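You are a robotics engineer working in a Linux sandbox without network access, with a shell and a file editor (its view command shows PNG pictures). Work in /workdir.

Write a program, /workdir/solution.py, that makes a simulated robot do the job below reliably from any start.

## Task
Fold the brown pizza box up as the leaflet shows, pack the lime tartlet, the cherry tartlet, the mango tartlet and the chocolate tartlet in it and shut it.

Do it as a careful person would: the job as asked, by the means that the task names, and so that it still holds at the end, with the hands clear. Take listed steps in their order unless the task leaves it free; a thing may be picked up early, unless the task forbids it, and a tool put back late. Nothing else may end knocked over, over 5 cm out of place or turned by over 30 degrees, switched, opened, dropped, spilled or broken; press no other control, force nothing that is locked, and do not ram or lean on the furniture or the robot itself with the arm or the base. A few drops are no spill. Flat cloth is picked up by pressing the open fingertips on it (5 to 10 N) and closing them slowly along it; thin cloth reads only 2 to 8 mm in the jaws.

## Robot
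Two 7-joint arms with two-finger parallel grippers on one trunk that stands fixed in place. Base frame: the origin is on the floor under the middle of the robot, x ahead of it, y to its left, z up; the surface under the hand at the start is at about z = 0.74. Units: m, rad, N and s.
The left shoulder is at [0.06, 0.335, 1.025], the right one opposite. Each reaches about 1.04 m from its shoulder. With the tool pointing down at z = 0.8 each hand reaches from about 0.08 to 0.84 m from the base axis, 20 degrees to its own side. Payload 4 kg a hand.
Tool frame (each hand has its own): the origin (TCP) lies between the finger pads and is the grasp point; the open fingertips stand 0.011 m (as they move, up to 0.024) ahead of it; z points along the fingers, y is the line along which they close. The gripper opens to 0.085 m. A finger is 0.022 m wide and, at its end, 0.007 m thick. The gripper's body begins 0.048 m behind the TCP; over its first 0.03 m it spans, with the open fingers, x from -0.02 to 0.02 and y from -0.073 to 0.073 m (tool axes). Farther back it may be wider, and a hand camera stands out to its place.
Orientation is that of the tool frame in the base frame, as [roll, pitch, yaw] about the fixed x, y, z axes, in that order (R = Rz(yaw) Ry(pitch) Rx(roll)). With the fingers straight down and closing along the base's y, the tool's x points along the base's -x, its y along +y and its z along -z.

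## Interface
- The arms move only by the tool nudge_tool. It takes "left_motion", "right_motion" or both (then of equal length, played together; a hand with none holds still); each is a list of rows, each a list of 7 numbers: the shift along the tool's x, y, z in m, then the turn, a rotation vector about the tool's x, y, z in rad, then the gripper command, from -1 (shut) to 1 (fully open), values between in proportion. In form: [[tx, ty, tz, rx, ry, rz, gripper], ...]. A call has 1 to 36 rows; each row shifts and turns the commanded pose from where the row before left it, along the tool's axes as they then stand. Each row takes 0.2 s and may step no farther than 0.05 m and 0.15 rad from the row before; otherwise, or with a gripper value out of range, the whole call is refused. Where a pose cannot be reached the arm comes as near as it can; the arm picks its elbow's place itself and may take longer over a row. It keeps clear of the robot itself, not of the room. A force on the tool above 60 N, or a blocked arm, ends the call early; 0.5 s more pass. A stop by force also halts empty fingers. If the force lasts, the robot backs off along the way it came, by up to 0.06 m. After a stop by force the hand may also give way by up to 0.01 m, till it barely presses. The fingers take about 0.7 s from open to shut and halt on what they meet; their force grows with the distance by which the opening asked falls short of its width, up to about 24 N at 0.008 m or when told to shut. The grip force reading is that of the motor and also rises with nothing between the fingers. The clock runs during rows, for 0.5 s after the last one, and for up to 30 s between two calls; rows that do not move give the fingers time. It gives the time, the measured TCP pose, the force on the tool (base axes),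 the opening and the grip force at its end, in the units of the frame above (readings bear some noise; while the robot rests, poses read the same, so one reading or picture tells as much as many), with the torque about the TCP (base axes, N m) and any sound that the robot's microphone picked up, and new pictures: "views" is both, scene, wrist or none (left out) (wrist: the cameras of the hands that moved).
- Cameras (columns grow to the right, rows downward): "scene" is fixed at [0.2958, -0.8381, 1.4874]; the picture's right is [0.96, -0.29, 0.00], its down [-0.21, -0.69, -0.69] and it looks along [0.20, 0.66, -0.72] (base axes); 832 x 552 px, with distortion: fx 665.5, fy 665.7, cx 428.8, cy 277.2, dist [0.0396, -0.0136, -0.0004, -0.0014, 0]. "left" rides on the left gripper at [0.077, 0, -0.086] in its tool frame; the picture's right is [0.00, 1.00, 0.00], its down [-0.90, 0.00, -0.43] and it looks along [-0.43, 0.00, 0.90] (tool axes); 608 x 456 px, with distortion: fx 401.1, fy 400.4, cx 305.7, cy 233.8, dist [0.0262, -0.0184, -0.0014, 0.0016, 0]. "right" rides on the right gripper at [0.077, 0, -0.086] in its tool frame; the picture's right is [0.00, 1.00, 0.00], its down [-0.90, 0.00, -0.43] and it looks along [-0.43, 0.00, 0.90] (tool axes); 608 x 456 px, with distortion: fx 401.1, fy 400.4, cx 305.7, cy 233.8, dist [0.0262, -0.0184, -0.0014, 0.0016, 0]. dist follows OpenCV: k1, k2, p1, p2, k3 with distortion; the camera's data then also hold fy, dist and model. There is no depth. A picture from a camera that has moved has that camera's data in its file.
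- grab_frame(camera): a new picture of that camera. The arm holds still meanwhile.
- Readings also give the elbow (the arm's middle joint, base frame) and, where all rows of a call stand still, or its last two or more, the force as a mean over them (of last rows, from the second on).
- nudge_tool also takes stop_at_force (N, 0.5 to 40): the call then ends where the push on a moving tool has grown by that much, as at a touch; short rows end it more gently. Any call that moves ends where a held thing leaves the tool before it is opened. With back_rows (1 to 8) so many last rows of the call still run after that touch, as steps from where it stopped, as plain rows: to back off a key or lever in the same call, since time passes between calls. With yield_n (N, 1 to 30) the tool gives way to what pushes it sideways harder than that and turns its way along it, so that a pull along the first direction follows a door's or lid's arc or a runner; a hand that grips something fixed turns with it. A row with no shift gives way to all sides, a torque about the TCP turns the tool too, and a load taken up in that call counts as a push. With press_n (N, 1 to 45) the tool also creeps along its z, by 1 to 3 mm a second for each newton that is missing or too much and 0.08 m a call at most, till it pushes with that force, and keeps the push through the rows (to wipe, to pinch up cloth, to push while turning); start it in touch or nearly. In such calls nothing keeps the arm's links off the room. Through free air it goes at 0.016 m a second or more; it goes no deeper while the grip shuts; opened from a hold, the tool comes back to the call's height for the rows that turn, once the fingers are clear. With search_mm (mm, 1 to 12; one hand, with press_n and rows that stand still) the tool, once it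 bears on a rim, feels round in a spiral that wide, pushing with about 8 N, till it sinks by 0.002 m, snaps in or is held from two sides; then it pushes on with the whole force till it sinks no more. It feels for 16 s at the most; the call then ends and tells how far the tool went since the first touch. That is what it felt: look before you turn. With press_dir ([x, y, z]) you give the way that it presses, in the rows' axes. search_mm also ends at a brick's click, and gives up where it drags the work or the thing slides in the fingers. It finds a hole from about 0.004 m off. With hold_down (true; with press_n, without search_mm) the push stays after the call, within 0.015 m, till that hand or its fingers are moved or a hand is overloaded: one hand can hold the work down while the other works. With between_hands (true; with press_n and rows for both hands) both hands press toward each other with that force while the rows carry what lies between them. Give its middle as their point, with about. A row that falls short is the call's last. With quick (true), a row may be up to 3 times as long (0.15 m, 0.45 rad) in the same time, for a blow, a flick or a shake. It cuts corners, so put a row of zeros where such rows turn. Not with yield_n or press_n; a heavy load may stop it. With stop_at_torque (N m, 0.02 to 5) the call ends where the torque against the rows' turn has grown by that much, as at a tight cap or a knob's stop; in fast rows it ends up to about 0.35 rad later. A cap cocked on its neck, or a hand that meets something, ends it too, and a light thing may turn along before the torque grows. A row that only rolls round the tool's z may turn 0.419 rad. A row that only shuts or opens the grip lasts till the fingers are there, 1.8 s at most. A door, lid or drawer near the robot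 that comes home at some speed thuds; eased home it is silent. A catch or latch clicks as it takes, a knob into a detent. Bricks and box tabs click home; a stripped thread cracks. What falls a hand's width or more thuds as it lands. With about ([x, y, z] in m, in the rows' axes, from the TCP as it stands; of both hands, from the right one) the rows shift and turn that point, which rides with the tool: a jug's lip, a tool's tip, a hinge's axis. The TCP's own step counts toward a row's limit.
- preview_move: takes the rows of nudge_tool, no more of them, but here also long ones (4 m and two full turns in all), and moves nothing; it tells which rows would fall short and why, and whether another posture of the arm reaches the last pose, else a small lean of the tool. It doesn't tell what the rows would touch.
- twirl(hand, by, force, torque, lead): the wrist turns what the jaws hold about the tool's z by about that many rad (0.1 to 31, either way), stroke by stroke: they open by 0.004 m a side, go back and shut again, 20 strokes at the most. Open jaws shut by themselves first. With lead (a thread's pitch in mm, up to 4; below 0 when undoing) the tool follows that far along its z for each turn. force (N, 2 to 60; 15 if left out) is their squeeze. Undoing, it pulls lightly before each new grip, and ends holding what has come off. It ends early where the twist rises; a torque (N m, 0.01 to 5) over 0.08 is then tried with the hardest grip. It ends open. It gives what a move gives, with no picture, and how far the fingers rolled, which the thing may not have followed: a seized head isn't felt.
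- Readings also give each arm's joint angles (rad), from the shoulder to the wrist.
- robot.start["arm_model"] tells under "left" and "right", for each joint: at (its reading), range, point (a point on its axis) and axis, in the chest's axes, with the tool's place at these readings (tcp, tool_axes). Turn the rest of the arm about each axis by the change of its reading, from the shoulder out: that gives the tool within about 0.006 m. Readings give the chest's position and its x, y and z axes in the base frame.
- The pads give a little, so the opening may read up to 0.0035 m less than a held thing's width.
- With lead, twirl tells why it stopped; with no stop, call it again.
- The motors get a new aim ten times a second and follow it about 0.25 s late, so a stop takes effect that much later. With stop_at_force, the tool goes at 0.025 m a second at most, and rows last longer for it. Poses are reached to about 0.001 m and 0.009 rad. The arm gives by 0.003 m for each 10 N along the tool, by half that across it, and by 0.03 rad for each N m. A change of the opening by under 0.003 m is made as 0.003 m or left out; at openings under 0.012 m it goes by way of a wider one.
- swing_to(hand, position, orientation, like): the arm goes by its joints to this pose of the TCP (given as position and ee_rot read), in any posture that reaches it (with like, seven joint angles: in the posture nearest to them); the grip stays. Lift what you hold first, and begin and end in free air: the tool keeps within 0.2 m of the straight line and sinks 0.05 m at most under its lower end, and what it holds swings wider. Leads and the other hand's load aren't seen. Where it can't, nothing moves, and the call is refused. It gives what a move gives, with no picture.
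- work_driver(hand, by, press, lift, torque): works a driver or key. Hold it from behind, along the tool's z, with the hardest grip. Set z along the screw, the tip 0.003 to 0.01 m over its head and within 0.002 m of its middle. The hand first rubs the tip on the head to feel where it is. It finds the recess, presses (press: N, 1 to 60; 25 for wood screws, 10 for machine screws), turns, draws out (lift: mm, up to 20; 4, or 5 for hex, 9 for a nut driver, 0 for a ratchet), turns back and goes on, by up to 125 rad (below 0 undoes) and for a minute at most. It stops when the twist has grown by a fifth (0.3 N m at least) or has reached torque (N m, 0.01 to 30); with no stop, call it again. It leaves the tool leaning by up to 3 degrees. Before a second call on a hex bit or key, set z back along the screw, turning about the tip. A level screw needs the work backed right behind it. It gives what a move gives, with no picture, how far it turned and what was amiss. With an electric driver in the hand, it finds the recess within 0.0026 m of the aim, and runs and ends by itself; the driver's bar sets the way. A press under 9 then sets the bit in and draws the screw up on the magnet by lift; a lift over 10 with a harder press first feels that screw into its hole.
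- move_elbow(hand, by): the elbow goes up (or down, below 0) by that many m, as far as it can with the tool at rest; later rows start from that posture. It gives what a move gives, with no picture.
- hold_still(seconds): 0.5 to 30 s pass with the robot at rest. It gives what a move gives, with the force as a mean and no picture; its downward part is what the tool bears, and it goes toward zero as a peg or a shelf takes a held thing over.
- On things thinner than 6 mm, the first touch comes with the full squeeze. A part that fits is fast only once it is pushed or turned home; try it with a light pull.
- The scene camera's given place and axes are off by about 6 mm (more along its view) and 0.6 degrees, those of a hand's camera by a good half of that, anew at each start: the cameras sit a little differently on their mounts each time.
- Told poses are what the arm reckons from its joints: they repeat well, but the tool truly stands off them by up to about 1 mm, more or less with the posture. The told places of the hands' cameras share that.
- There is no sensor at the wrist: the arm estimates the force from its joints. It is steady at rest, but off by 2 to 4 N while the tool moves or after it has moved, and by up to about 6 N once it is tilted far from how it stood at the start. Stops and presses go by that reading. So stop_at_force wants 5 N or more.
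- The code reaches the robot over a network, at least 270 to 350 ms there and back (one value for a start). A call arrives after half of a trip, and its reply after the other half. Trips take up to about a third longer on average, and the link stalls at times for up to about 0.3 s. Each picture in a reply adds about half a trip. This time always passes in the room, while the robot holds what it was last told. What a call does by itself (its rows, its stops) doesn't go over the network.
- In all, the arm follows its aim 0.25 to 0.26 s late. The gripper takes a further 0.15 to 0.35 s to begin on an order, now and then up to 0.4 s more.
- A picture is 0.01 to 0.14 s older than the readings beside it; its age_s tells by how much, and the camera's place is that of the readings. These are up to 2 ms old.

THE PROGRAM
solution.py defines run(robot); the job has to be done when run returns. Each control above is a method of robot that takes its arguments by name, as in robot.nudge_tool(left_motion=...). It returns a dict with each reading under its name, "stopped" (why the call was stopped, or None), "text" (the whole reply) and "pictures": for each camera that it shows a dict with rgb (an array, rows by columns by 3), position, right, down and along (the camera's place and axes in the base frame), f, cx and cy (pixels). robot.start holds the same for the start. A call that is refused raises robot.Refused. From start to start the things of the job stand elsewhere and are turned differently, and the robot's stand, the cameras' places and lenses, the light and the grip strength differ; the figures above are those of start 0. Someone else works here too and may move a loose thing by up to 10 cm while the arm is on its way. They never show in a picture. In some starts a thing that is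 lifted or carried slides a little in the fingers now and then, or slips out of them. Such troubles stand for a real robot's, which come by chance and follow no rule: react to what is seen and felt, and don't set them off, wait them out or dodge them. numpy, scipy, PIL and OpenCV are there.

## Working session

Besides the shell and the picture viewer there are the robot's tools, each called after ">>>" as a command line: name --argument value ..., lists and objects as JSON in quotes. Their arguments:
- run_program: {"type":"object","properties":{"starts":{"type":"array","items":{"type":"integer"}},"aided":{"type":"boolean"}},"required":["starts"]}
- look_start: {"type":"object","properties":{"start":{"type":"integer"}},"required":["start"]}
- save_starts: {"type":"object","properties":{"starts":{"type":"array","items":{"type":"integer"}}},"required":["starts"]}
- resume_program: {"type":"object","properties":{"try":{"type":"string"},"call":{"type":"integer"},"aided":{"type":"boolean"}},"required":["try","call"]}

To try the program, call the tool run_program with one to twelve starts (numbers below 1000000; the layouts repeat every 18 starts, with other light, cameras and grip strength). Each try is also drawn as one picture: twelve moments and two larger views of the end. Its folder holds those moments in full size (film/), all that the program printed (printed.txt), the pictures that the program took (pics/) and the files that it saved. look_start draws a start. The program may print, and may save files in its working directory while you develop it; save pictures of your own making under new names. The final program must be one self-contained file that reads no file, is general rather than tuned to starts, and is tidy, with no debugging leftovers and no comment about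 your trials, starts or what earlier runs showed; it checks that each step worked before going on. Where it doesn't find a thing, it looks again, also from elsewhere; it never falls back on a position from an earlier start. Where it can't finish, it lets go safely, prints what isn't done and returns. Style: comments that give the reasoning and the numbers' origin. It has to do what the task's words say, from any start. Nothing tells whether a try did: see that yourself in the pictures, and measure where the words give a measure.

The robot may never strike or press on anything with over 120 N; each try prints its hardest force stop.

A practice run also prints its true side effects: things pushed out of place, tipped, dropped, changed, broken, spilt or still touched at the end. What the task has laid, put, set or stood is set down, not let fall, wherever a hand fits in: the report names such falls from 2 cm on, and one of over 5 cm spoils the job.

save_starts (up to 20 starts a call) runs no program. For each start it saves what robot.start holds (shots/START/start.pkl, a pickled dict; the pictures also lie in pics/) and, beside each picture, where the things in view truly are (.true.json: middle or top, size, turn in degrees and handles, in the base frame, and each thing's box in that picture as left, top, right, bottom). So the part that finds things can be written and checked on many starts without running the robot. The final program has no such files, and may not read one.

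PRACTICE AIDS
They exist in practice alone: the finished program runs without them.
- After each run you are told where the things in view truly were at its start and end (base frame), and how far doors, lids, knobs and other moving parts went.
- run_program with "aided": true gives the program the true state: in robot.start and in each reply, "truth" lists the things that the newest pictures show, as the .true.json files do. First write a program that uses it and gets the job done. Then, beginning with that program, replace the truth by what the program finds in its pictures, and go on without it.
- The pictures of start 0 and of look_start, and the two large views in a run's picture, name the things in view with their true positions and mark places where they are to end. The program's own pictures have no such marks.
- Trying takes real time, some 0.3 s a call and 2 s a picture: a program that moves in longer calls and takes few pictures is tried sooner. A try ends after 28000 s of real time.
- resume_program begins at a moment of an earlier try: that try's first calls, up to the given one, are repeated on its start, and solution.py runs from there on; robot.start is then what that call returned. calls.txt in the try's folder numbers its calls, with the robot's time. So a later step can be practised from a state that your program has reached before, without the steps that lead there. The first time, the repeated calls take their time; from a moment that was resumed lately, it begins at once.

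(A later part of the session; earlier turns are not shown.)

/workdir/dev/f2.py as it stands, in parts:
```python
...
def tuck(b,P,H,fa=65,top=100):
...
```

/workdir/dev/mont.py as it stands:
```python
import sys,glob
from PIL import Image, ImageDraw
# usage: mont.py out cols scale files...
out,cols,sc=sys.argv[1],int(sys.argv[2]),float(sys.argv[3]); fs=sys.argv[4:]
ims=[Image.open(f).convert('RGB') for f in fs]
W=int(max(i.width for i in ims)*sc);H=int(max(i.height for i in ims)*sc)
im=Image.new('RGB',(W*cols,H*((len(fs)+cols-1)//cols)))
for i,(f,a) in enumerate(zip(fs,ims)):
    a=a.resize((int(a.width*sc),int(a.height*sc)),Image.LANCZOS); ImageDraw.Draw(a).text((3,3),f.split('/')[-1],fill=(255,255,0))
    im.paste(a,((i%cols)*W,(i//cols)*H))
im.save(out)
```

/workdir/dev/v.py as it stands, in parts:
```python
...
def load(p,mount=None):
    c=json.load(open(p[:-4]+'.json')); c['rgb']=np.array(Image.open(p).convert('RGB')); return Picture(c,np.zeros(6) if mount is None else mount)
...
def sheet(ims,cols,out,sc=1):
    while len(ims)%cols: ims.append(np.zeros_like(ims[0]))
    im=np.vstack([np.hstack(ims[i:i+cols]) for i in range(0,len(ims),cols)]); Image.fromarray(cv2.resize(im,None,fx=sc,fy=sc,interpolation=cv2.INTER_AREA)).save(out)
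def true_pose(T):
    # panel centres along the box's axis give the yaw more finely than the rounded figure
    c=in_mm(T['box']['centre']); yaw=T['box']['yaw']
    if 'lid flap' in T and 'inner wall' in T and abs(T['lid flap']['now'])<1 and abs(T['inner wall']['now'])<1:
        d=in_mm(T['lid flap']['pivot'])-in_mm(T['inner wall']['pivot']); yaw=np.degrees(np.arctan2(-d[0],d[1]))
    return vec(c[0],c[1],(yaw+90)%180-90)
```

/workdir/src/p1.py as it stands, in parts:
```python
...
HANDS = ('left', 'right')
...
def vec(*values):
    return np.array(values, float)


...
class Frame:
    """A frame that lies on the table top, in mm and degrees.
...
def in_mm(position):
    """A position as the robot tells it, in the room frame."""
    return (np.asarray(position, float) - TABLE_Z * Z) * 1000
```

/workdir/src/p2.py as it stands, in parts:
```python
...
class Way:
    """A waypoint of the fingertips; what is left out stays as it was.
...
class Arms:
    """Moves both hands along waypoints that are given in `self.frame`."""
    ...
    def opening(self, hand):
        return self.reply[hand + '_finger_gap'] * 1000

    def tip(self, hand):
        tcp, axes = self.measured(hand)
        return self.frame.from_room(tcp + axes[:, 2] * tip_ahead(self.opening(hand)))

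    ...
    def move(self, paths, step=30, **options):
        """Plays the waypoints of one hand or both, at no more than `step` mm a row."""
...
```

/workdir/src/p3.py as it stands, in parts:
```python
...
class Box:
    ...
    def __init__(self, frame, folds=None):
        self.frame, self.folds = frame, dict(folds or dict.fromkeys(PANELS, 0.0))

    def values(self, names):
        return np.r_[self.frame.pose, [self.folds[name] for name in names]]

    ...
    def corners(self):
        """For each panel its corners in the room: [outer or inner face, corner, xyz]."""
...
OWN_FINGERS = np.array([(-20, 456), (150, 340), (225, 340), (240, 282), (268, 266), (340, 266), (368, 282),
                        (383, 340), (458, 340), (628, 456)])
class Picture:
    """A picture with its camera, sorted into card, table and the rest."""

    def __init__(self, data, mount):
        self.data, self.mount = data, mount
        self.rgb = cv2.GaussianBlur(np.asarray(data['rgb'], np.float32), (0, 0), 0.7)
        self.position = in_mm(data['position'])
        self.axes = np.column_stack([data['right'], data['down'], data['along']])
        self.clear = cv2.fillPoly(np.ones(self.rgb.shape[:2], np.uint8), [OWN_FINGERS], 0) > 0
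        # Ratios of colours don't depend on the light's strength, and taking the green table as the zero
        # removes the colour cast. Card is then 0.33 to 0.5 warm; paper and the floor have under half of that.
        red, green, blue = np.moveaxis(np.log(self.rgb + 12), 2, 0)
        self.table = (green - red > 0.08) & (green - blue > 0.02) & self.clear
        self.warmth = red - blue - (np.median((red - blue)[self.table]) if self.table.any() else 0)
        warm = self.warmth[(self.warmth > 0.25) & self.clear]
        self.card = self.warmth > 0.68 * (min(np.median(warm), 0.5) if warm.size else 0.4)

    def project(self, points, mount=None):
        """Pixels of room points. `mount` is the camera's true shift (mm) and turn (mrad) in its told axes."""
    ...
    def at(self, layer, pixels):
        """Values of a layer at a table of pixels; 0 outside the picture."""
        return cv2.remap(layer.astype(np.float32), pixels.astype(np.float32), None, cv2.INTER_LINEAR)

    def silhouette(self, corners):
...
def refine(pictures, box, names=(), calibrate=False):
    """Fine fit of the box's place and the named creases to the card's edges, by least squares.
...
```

>>> run_program --starts '[7]' --aided true

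```text
start 7: the program crashed; ended at 53 s after 12 calls; force stops 0; side effects: tartlet is still touched; picture: runs/062_start7/film.png
truly, at the start (base frame, m): brown pizza box middle [0.612, -0.091, 0.741], turned -18.0 degrees; lime tartlet middle [0.529, 0.313, 0.755], turned -98.0 degrees; brown pizza box inside top [0.612, -0.089, 0.743], turned -18.0 degrees; cherry tartlet middle [0.615, -0.412, 0.755], turned 63.0 degrees; mango tartlet middle [0.789, 0.321, 0.755], turned -4.0 degrees; chocolate tartlet middle [0.737, -0.52, 0.755], turned -149.0 degrees; brown pizza box inner wall middle [0.559, -0.25, 0.741], turned to 0.0 degrees (shut 90.0, open 0.0); brown pizza box left lid wing middle [0.586, 0.164, 0.741], turned to 0.0 degrees (shut 90.0, open 0.0); brown pizza box wall top middle [0.567, -0.227, 0.741], turned to 0.0 degrees (shut 90.0, open 0.0); brown pizza box left back ear middle [0.541, 0.056, 0.741], turned to 0.0 degrees (shut 90.0, open 0.0); brown pizza box front wall middle [0.575, -0.203, 0.741], turned to -0.0 degrees (shut 90.0, open 0.0); brown pizza box left front ear middle [0.467, -0.17, 0.741], turned to 0.0 degrees (shut 90.0, open 0.0); brown pizza box right front ear middle [0.681, -0.241, 0.741], turned to 0.0 degrees (shut 90.0, open 0.0); brown pizza box lid middle [0.684, 0.129, 0.741], turned to 0.0 degrees (shut 90.0, open 0.0); brown pizza box lid flap middle [0.718, 0.232, 0.741], turned to 0.0 degrees (shut 90.0, open 0.0); brown pizza box back wall middle [0.649, 0.021, 0.741], turned to -0.0 degrees (shut 90.0, open 0.0)
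truly, at the end (base frame, m): brown pizza box middle [0.612, -0.091, 0.741], turned -18.0 degrees; brown pizza box inside top [0.612, -0.089, 0.743], turned -18.0 degrees; cherry tartlet middle [0.615, -0.412, 0.755], turned 63.0 degrees; mango tartlet middle [0.789, 0.321, 0.755], turned -9.0 degrees; chocolate tartlet middle [0.737, -0.52, 0.755], turned -149.0 degrees; brown pizza box left lid wing middle [0.586, 0.164, 0.741], turned to 0.0 degrees (shut 90.0, open 0.0); brown pizza box lid flap middle [0.718, 0.232, 0.741], turned to 0.0 degrees (shut 90.0, open 0.0); brown pizza box lid middle [0.684, 0.129, 0.741], turned to 0.0 degrees (shut 90.0, open 0.0); brown pizza box left back ear middle [0.541, 0.056, 0.741], turned to 0.0 degrees (shut 90.0, open 0.0); brown pizza box back wall middle [0.649, 0.021, 0.741], turned to -0.0 degrees (shut 90.0, open 0.0); brown pizza box right lid wing middle [0.783, 0.099, 0.741], turned to 0.0 degrees (shut 90.0, open 0.0); brown pizza box left side middle [0.504, -0.056, 0.741], turned to 0.0 degrees (shut 90.0, open 0.0); brown pizza box left front ear middle [0.467, -0.17, 0.741], turned to 0.0 degrees (shut 90.0, open 0.0); brown pizza box right back ear middle [0.756, -0.015, 0.741], turned to 0.0 degrees (shut 90.0, open 0.0); brown pizza box inner wall middle [0.559, -0.25, 0.741], turned to 0.0 degrees (shut 90.0, open 0.0); brown pizza box wall top middle [0.567, -0.227, 0.741], turned to 0.0 degrees (shut 90.0, open 0.0)
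truly, parts that move: brown pizza box inner wall turns from 90 (shut) to 0 (open) degrees: 0 at the start, 0 to 0 on the way, 0 at the end; brown pizza box left lid wing turns from 90 (shut) to 0 (open) degrees: 0 at the start, 0 to 0 on the way, 0 at the end; brown pizza box wall top turns from 90 (shut) to 0 (open) degrees: 0 at the start, 0 to 0 on the way, 0 at the end; brown pizza box left back ear turns from 90 (shut) to 0 (open) degrees: 0 at the start, 0 to 0 on the way, 0 at the end; brown pizza box front wall turns from 90 (shut) to 0 (open) degrees: -0 at the start, -0 to -0 on the way, -0 at the end; brown pizza box left front ear turns from 90 (shut) to 0 (open) degrees: 0 at the start, 0 to 0 on the way, 0 at the end; brown pizza box right front ear turns from 90 (shut) to 0 (open) degrees: 0 at the start, 0 to 0 on the way, 0 at the end; brown pizza box lid turns from 90 (shut) to 0 (open) degrees: 0 at the start, 0 to 0 on the way, 0 at the end
[-0.55, 0.155, -0.911, 1.532, 0.124, 1.51, 2.78] 1.9 None
[-0.527, 0.162, -0.892, 1.529, 0.126, 1.515, 2.77] 18.5 None
mango 53 (53.199999999999996, 0.0) 53.199999999999996 0.2 [-1.2  0.3 16.1] [0.789, 0.321, 0.755] 0 [0.054, 0.054, 0.03] []
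Traceback (most recent call last):
  File "solution.py", line 206, in run
    a.move({h:[Way(gap=g,rows=5)]}); o=a.opening(h),a.reply[h+'_grip_force']
    ~~~~~~^^^^^^^^^^^^^^^^^^^^^^^^^
  File "solution.py", line 185, in move
    raise Trouble('a move ended early (%s)' % (self.reply['stopped'] or 'out of reach'))
<run_path>.Trouble: a move ended early (stopped in row 5 (left hand): the held thing left the tool; the commanded pose is now the measured one)
```

```bash
cd /workdir; python3 dev/mont.py /tmp/m1.png 3 0.9 $(ls runs/062_start7/pics/*.png | grep -v 000_)
```

```text
(no output)
```

View /tmp/m1.png

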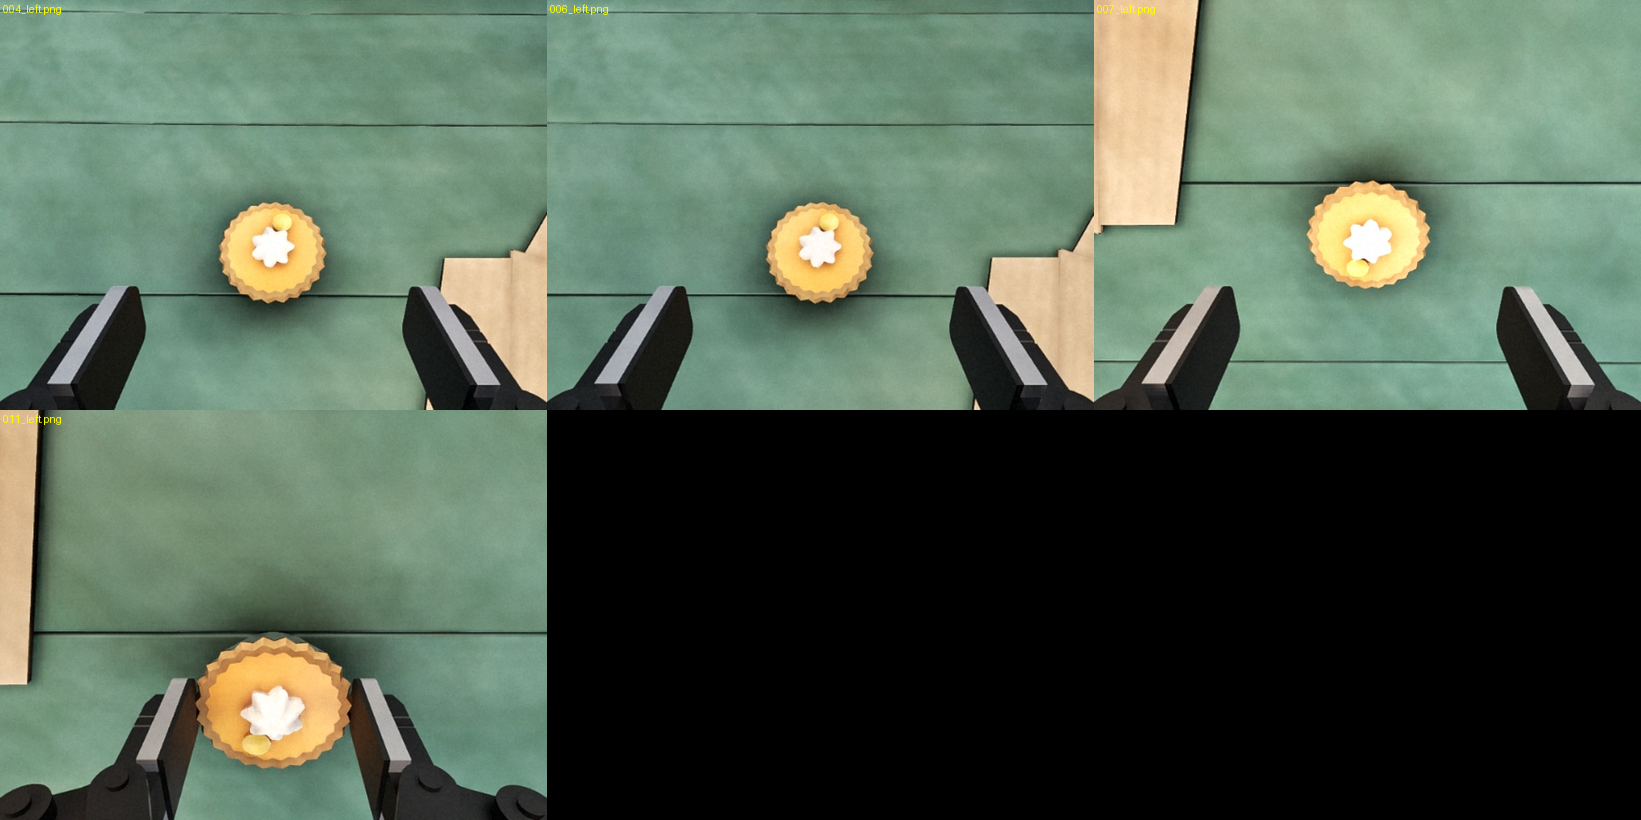

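```bash
cd /workdir; cat > src/t2.py <<'E'
np.set_printoptions(precision=1,suppress=True,linewidth=170)
def truth(res):
    t=res.get('truth') or []
    if isinstance(t,dict): t=t.get('things',t)
    return {x['name'].replace('brown pizza box','').strip() or 'box':x for x in t}
def run(robot):
    a=Arms(robot); T=truth(robot.start)
    def go(*p,**k):
        try: a.move(*p,**k)
        except Trouble as e: print('  ',str(e)[20:90])
    c=in_mm(T['mango tartlet']['centre'])*vec(1,1,0)
    go({'left':[Way(c+vec(-50,0,200),-Z,-X,85),Way(c+vec(-50,0,60),vec(0.8,0,-0.6),-Z-X),Way(rows=2)]},views='wrist')
    go({'left':[Way(c+vec(-40,0,100),-Z,X*-1)]})
    for h,k,g in (('left','mango',52),('left','lime',50),('right','cherry',48),('right','chocolate',45)):
        c=in_mm(T[k+' tartlet']['centre'])*vec(1,1,0)
        go({h:[Way(c+70*Z,-Z,-X,85),Way(c+4*Z,gap=70),Way(rows=3)]})
        go({h:[Way(gap=g,rows=7)]}); o=a.opening(h),a.reply[h+'_grip_force']
        go({h:[Way(c+19*Z,rows=3),Way(c+vec(0,15,19),rows=1),Way(c+vec(0,0,19),rows=1),Way(rows=3)]},views='wrist')
        t=truth(a.reply).get(k+' tartlet',{})
        print(k,g,o,a.opening(h),a.reply[h+'_grip_force'],a.tip(h)-c,t.get('centre'),t.get('tilt'),t.get('size'),[x for x in t if x not in('name','centre','size','yaw','tilt','foot_top_z','box')])
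        go({h:[Way(c+4*Z,rows=3),Way(rows=2),Way(gap=70,rows=4)]})
        go({h:[Way(c+70*Z)]})
E
cat src/p1.py src/p2.py src/t2.py > solution.py
```

```text
(no output)
```

>>> run_program --starts '[1]' --aided true

```text
start 1: the program ran to its end; ended at 61 s after 22 calls; force stops 0; side effects: none; picture: runs/063_start1/film.png
truly, at the start (base frame, m): brown pizza box middle [0.507, -0.097, 0.741], turned 6.0 degrees; lime tartlet middle [0.431, 0.328, 0.755], turned 153.0 degrees; brown pizza box inside top [0.507, -0.095, 0.743], turned 6.0 degrees; cherry tartlet middle [0.34, -0.35, 0.755], turned 63.0 degrees; mango tartlet middle [0.617, 0.35, 0.755], turned -73.0 degrees; chocolate tartlet middle [0.653, -0.421, 0.755], turned 80.0 degrees; brown pizza box front wall middle [0.52, -0.215, 0.741], turned to -0.0 degrees (shut 90.0, open 0.0); brown pizza box wall top middle [0.522, -0.239, 0.741], turned to 0.0 degrees (shut 90.0, open 0.0); brown pizza box inner wall middle [0.525, -0.264, 0.741], turned to 0.0 degrees (shut 90.0, open 0.0); brown pizza box left front ear middle [0.407, -0.228, 0.741], turned to -0.0 degrees (shut 90.0, open 0.0); brown pizza box right front ear middle [0.632, -0.205, 0.741], turned to -0.0 degrees (shut 90.0, open 0.0); brown pizza box left side middle [0.395, -0.109, 0.741], turned to 0.0 degrees (shut 90.0, open 0.0); brown pizza box right side middle [0.62, -0.085, 0.741], turned to 0.0 degrees (shut 90.0, open 0.0); brown pizza box lid middle [0.483, 0.133, 0.741], turned to 0.0 degrees (shut 90.0, open 0.0); brown pizza box left lid wing middle [0.38, 0.125, 0.741], turned to 0.0 degrees (shut 90.0, open 0.0); brown pizza box lid flap middle [0.472, 0.241, 0.741], turned to 0.0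 degrees (shut 90.0, open 0.0)
truly, at the end (base frame, m): brown pizza box middle [0.507, -0.097, 0.741], turned 6.0 degrees; lime tartlet middle [0.43, 0.329, 0.755], turned 152.0 degrees; cherry tartlet middle [0.34, -0.349, 0.755], turned 62.0 degrees; mango tartlet middle [0.617, 0.351, 0.755], turned -73.0 degrees; chocolate tartlet middle [0.653, -0.422, 0.755], turned 80.0 degrees; brown pizza box lid flap middle [0.472, 0.241, 0.741], turned to 0.0 degrees (shut 90.0, open 0.0); brown pizza box lid middle [0.483, 0.133, 0.741], turned to 0.0 degrees (shut 90.0, open 0.0); brown pizza box inner wall middle [0.525, -0.264, 0.741], turned to 0.0 degrees (shut 90.0, open 0.0); brown pizza box left lid wing middle [0.38, 0.125, 0.741], turned to 0.0 degrees (shut 90.0, open 0.0); brown pizza box right front ear middle [0.632, -0.205, 0.741], turned to -0.0 degrees (shut 90.0, open 0.0); brown pizza box wall top middle [0.522, -0.239, 0.741], turned to 0.0 degrees (shut 90.0, open 0.0); brown pizza box front wall middle [0.52, -0.215, 0.741], turned to -0.0 degrees (shut 90.0, open 0.0); brown pizza box left front ear middle [0.407, -0.228, 0.741], turned to -0.0 degrees (shut 90.0, open 0.0); brown pizza box back wall middle [0.495, 0.021, 0.741], turned to -0.0 degrees (shut 90.0, open 0.0); brown pizza box left back ear middle [0.383, 0.008, 0.741], turned to 0.0 degrees (shut 90.0, open 0.0); brown pizza box right side middle [0.62, -0.085, 0.741], turned to 0.0 degrees (shut 90.0, open 0.0)
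truly, parts that move: brown pizza box front wall turns from 90 (shut) to 0 (open) degrees: -0 at the start, -0 to -0 on the way, -0 at the end; brown pizza box wall top turns from 90 (shut) to 0 (open) degrees: 0 at the start, 0 to 0 on the way, 0 at the end; brown pizza box inner wall turns from 90 (shut) to 0 (open) degrees: 0 at the start, 0 to 0 on the way, 0 at the end; brown pizza box left front ear turns from 90 (shut) to 0 (open) degrees: -0 at the start, -0 to -0 on the way, -0 at the end; brown pizza box right front ear turns from 90 (shut) to 0 (open) degrees: -0 at the start, -0 to -0 on the way, -0 at the end; brown pizza box left side turns from 90 (shut) to 0 (open) degrees: 0 at the start, 0 to 0 on the way, 0 at the end; brown pizza box right side turns from 90 (shut) to 0 (open) degrees: 0 at the start, 0 to 0 on the way, 0 at the end; brown pizza box lid turns from 90 (shut) to 0 (open) degrees: 0 at the start, 0 to 0 on the way, 0 at the end
mango 52 (52.400000000000006, 0.7) 52.400000000000006 0.6 [-0.3  0.6 19. ] [0.617, 0.351, 0.774] 0 [0.054, 0.054, 0.03] []
lime 50 (52.0, 3.2) 52.0 3.3 [-0.7  0.6 19.9] [0.431, 0.329, 0.775] 0 [0.054, 0.054, 0.03] []
cherry 48 (50.4, 5.3) 50.4 4.7 [-0.2  0.2 19.8] [0.34, -0.35, 0.774] 0 [0.054, 0.054, 0.03] []
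chocolate 45 (51.6, 23.7) 51.6 23.6 [ 0.7 -0.1 20.2] [0.653, -0.422, 0.774] 0 [0.054, 0.054, 0.03] []
```

```bash
cd /workdir; python3 dev/mont.py /tmp/m1.png 3 0.8 $(ls runs/063_start1/pics/*.png | grep -v 000_)
```

```text
(no output)
```

View /tmp/m1.png

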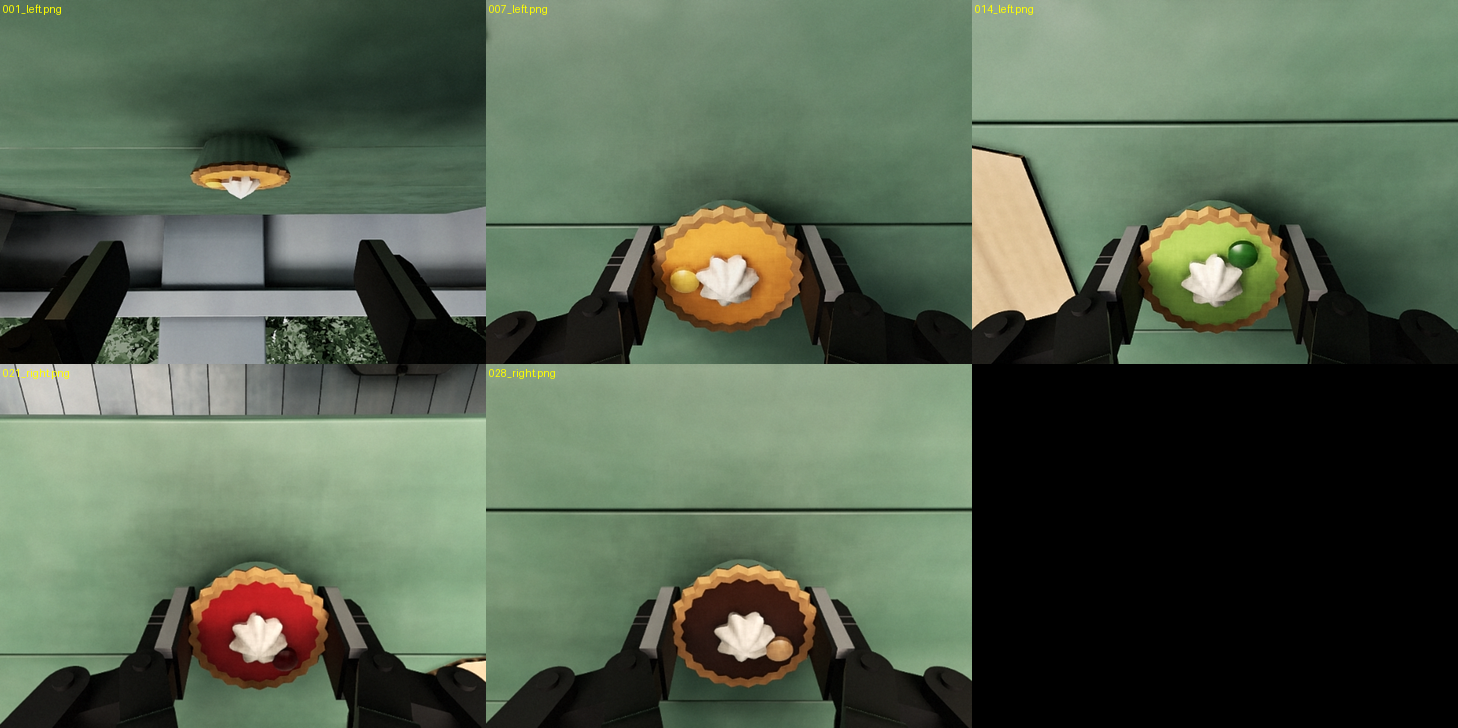

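```bash
cd /workdir
python3 - <<'E'
s=open('/workdir/src/p3.py').read()
s=s.replace("def __init__(self, data, mount):","def __init__(self, data, mount, shut=True):")
s=s.replace("[OWN_FINGERS], 0) > 0","[OWN_FINGERS], int(not shut)) > 0")
open('/workdir/src/p3.py','w').write(s)
E
cat > src/p4.py <<'E'

# --------------------------------------------------------------------------- the table and the tartlets

CELL = 2.0              # mm, of the maps seen from above
GRID = np.stack(np.meshgrid(np.arange(200, 960, CELL), np.arange(-660, 660, CELL), [0.0], indexing='ij'), -1)[:, :, 0]
RIM = 19.0              # height of a tartlet's rim; it is 54 mm across there and 30 mm high in all
# The fillings: log of red over green, and log of red over the cream's red.
FILLINGS = {'lime': (-0.15, -0.35), 'mango': (0.27, -0.02), 'cherry': (1.2, -0.2), 'chocolate': (0.4, -0.95)}


def ring(inner, outer):
    """A filter that gives the mean over a ring (mm)."""
    reach = np.arange(-int(outer / CELL), int(outer / CELL) + 1) * CELL
    radius = np.hypot(*np.meshgrid(reach, reach))
    mask = (radius >= inner) & (radius <= outer)
    return (mask / mask.sum()).astype(np.float32)


def mean_over(layer, inner, outer):
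    return cv2.filter2D(layer.astype(np.float32), -1, ring(inner, outer), borderType=cv2.BORDER_CONSTANT)


def find_tartlets(picture):
    """The tartlets that a picture shows whole, by filling: a white star in a disc with a golden crust."""
    pixels = picture.project(GRID + RIM * Z)
    rgb, warmth = picture.at(picture.rgb, pixels), picture.at(picture.warmth, pixels)
    seen = picture.at(picture.clear, pixels) > 0.99
    pastry = np.clip((warmth - 0.42) / 0.2, 0, 1)
    # Seen at a slant the cream, which stands above the rim, seems to lie farther from the camera.
    star = picture.project(GRID + (RIM + 5) * Z)
    cream = (picture.at(picture.warmth, star) < 0.3) & (picture.at(picture.rgb.min(2), star) > mean_over(rgb[..., 1], 12, 26))
    disc = mean_over(pastry, 21, 26) - mean_over(pastry, 29, 34)
    disc[(mean_over(cream, 0, 6) < 0.7) | (mean_over(warmth > 0.25, 13, 25) < 0.85) | (mean_over(seen, 0, 27) < 0.97)] = 0
    found = {}
    while disc.max() > 0.4:
        distance = np.linalg.norm(GRID - GRID.reshape(-1, 3)[disc.argmax()], axis=2)
        middle = GRID[(distance < 6) & (disc > 0.8 * disc.max())].mean(0)
        red, green, _ = np.log(np.median(rgb[(distance > 13) & (distance < 19)], 0) + 12)
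        colour = vec(red - green, red - np.log(np.percentile(rgb[distance < 12, 0], 80) + 12))
        found.setdefault(min(FILLINGS, key=lambda name: np.linalg.norm(colour - FILLINGS[name])), middle)
        DEBUG.append((middle, colour, disc.max()))
        disc[distance < 40] = 0
    return found


def map_table(pictures, box):
    """Which cells of GRID are known to be table, and which to be something else than the table or the box."""
    table, other = np.zeros((2, *GRID.shape[:2]), bool)
    for picture in pictures:
        pixels = picture.project(GRID)
        hidden = cv2.dilate(picture.silhouette(box.corners()), np.ones((9, 9), np.uint8)) > 0
        table |= picture.at(picture.table, pixels) > 0.5
        other |= picture.at(picture.clear & ~picture.table & ~hidden, pixels) > 0.99
    # Closing bridges the dark joints between the boards.
    table = cv2.morphologyEx(table.astype(np.uint8), cv2.MORPH_CLOSE, np.ones((5, 5), np.uint8)) > 0
    return table, other & ~table


def table_limits(table, other):
    """The x of the table's near edge and of the leaflet's foot, in front of the robot."""
    run = 6
    rows = np.abs(GRID[0, :, 1]) < 330
    is_table, is_other = (cv2.erode(layer[:, rows].astype(np.uint8), np.ones((run, 1), np.uint8), anchor=(0, 0)) > 0
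                          for layer in (table, other))
    x = GRID[run + 1:, rows, 0]
    edges = x[is_other[:-run - 1] & is_table[run + 1:] & (x < 520)]
    return edges

E
cat > /tmp/a.py <<'E'
exec(open('/workdir/dev/v.py').read()); exec(open('/workdir/src/p4.py').read())
np.set_printoptions(precision=2)
R={}
def test(f,T,shut):
    global DEBUG
    DEBUG=[]; c=json.load(open(f[:-4]+'.json')); c['rgb']=np.array(Image.open(f).convert('RGB')); p=Picture(c,np.zeros(6),shut)
    t=time.time(); got=find_tartlets(p); t=time.time()-t
    tt={k:in_mm(T[k+' tartlet']['centre'])*vec(1,1,0) for k in FILLINGS if k+' tartlet' in T}
    for m,col,sc in DEBUG:
        k=min(tt,key=lambda k:np.linalg.norm(tt[k]-m)) if tt else None
        if k is None or np.linalg.norm(tt[k]-m)>15: print('FALSE',f,m,col,sc)
        else: R.setdefault(k,[]).append([*col,sc,np.linalg.norm(tt[k]-m)])
    for k,v in tt.items():
        px=p.project(v+19*Z+27*np.array([X,Y,-X,-Y]))
        if (p.at(p.clear,px[None])>0.99).all() and (k not in got or np.linalg.norm(got[k]-v)>15): print('MISS',f,k,px.mean(0))
for s in (0,3,5,15,16):
    d=f'/workdir/runs/061_start{s}/'; T=json.load(open(d+'T.json'))
    for n in ('002_left','003_right','006_left','007_right'): test(d+'pics/'+n+'.png',T,True)
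for s in range(18):
    T={}
    for f in glob.glob(f'/workdir/shots/{s}/pics/*.true.json'):
        for t in json.load(open(f))['things']: T[t['name']]=t
    for h in HANDS: test(f'/workdir/shots/{s}/pics/000_{h}.png',T,False)
for k,v in R.items(): v=np.array(v); print(k,len(v),v.min(0),np.median(v,0),v.max(0))
E
python3 /tmp/a.py
```

```text
MISS /workdir/shots/2/pics/000_left.png mango [482.72 300.42]
MISS /workdir/shots/4/pics/000_left.png lime [510.89 319.68]
MISS /workdir/shots/6/pics/000_right.png chocolate [138.21 299.  ]
MISS /workdir/shots/7/pics/000_right.png chocolate [161.49 339.59]
MISS /workdir/shots/15/pics/000_left.png mango [509.84 336.8 ]
lime 23 [-0.16 -0.36  0.65  1.77] [-0.1  -0.2   0.91  3.69] [-0.06 -0.12  1.    8.14]
cherry 19 [ 0.78 -0.31  0.79  1.65] [ 1.1  -0.2   0.96  4.  ] [ 1.44 -0.06  1.   10.02]
mango 16 [ 0.09 -0.04  0.63  1.08] [ 0.23 -0.01  0.98  4.99] [ 0.34 -0.    1.   12.61]
chocolate 18 [ 0.2  -1.26  0.43  0.43] [ 0.34 -0.95  0.9   5.46] [ 0.59 -0.61  0.99 10.82]
```

```bash
cd /workdir; python3 - <<'E'
s=open('src/p4.py').read()
s=s.replace("        DEBUG.append((middle, colour, disc.max()))\n","")
s=s.replace("{'lime': (-0.15, -0.35), 'mango': (0.27, -0.02), 'cherry': (1.2, -0.2), 'chocolate': (0.4, -0.95)}","{'lime': (-0.1, -0.2), 'mango': (0.23, 0), 'cherry': (1.1, -0.2), 'chocolate': (0.35, -0.95)}")
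s=s[:s.index("def map_table")]+'''class Table:
    """What the pictures show of the table top around the box."""

    def __init__(self, pictures, box, tartlets):
        top, other = np.zeros((2, *GRID.shape[:2]), bool)
        for picture in pictures:
            pixels = picture.project(GRID)
            hidden = cv2.dilate(picture.silhouette(box.corners()), np.ones((9, 9), np.uint8)) > 0
            top |= picture.at(picture.table, pixels) > 0.5
            other |= picture.at(picture.clear & ~hidden, pixels) > 0.99
        # The means bridge the dark joints between the boards.
        top = mean_over(top, 0, 10) > 0.5
        other = mean_over(other & ~top, 0, 6) > 0.9
        for place in tartlets.values():
            own = np.linalg.norm(GRID - place, axis=2) < 55
            top, other = top | own & (np.linalg.norm(GRID - place, axis=2) < 35), other & ~own
        self.top, x = top, GRID[:, 0, 0]
        # The near edge runs along y, where "other" gives way to table; the leaflet stands beyond the box.
        ahead = np.abs(GRID[0, :, 1]) < 300
        turn = np.cumsum((other[:, ahead].sum(1) - top[:, ahead].sum(1)) * (x < 560))
        self.edge = x[np.flatnonzero(turn == turn.max())[-1]] + CELL / 2
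        self.leaflet = GRID[other & (GRID[..., 0] > self.edge + 150)]

'''
open('src/p4.py','w').write(s)
E
cat > /tmp/a.py <<'E'
exec(open('/workdir/dev/v.py').read()); exec(open('/workdir/src/p4.py').read())
ims=[]
for s in (0,3,5,15,16):
    d=f'/workdir/runs/061_start{s}/'; M={h:np.zeros(6) for h in HANDS}
    P=[load(d+'pics/'+n+'.png',M[n[4:]]) for n in ('002_left','003_right','006_left','007_right')]
    T=json.load(open(d+'T.json')); b=Box(Frame(*true_pose(T),-1 if s==0 else 1)); b,q=refine(P,b,calibrate=True)
    tt={k:in_mm(T[k+' tartlet']['centre'])*vec(1,1,0) for k in FILLINGS}
    for Q in (P[2:],P):
        t=Table(Q,b,tt); print(s,t.edge,t.leaflet[:,0].min() if len(t.leaflet) else None,end='  ')
    print([(k,v-tt[k]) for p in P for k,v in find_tartlets(p).items()])
    im=np.zeros((*GRID.shape[:2],3),np.uint8); im[t.top]=(0,120,0); ij=((t.leaflet[:,:2]-GRID[0,0,:2])/CELL).astype(int); im[ij[:,0],ij[:,1]]=(255,0,0); im[int((t.edge-200)/2)]=255
    ims.append(im[::-1,::-1])
sheet(ims,3,'/tmp/m1.png',0.75)
E
python3 /tmp/a.py
```

```text
0 321.0 None  0 319.0 470.0  [('lime', array([-1., -1.,  0.])), ('cherry', array([0.4, 0.4, 0. ])), ('mango', array([-7., -1.,  0.]))]
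3 417.0 714.0  3 411.0 588.0  [('cherry', array([-4.2,  2.2,  0. ])), ('chocolate', array([-3.,  2.,  0.]))]
5 421.0 824.0  5 413.0 606.0  [('lime', array([-0.6,  2. ,  0. ])), ('lime', array([0.6, 0.2, 0. ]))]
15 469.0 832.0  15 459.0 832.0  [('lime', array([-3., -2.,  0.])), ('cherry', array([-2.8,  0.7,  0. ])), ('lime', array([-1., -2.,  0.]))]
16 323.0 752.0  16 319.0 562.0  [('mango', array([-1. , -0.6,  0. ])), ('lime', array([0.6, 1. , 0. ])), ('cherry', array([0. , 2.6, 0. ])), ('chocolate', array([-0.8,  1.3,  0. ])), ('lime', array([1.6, 0.2, 0. ]))]
```

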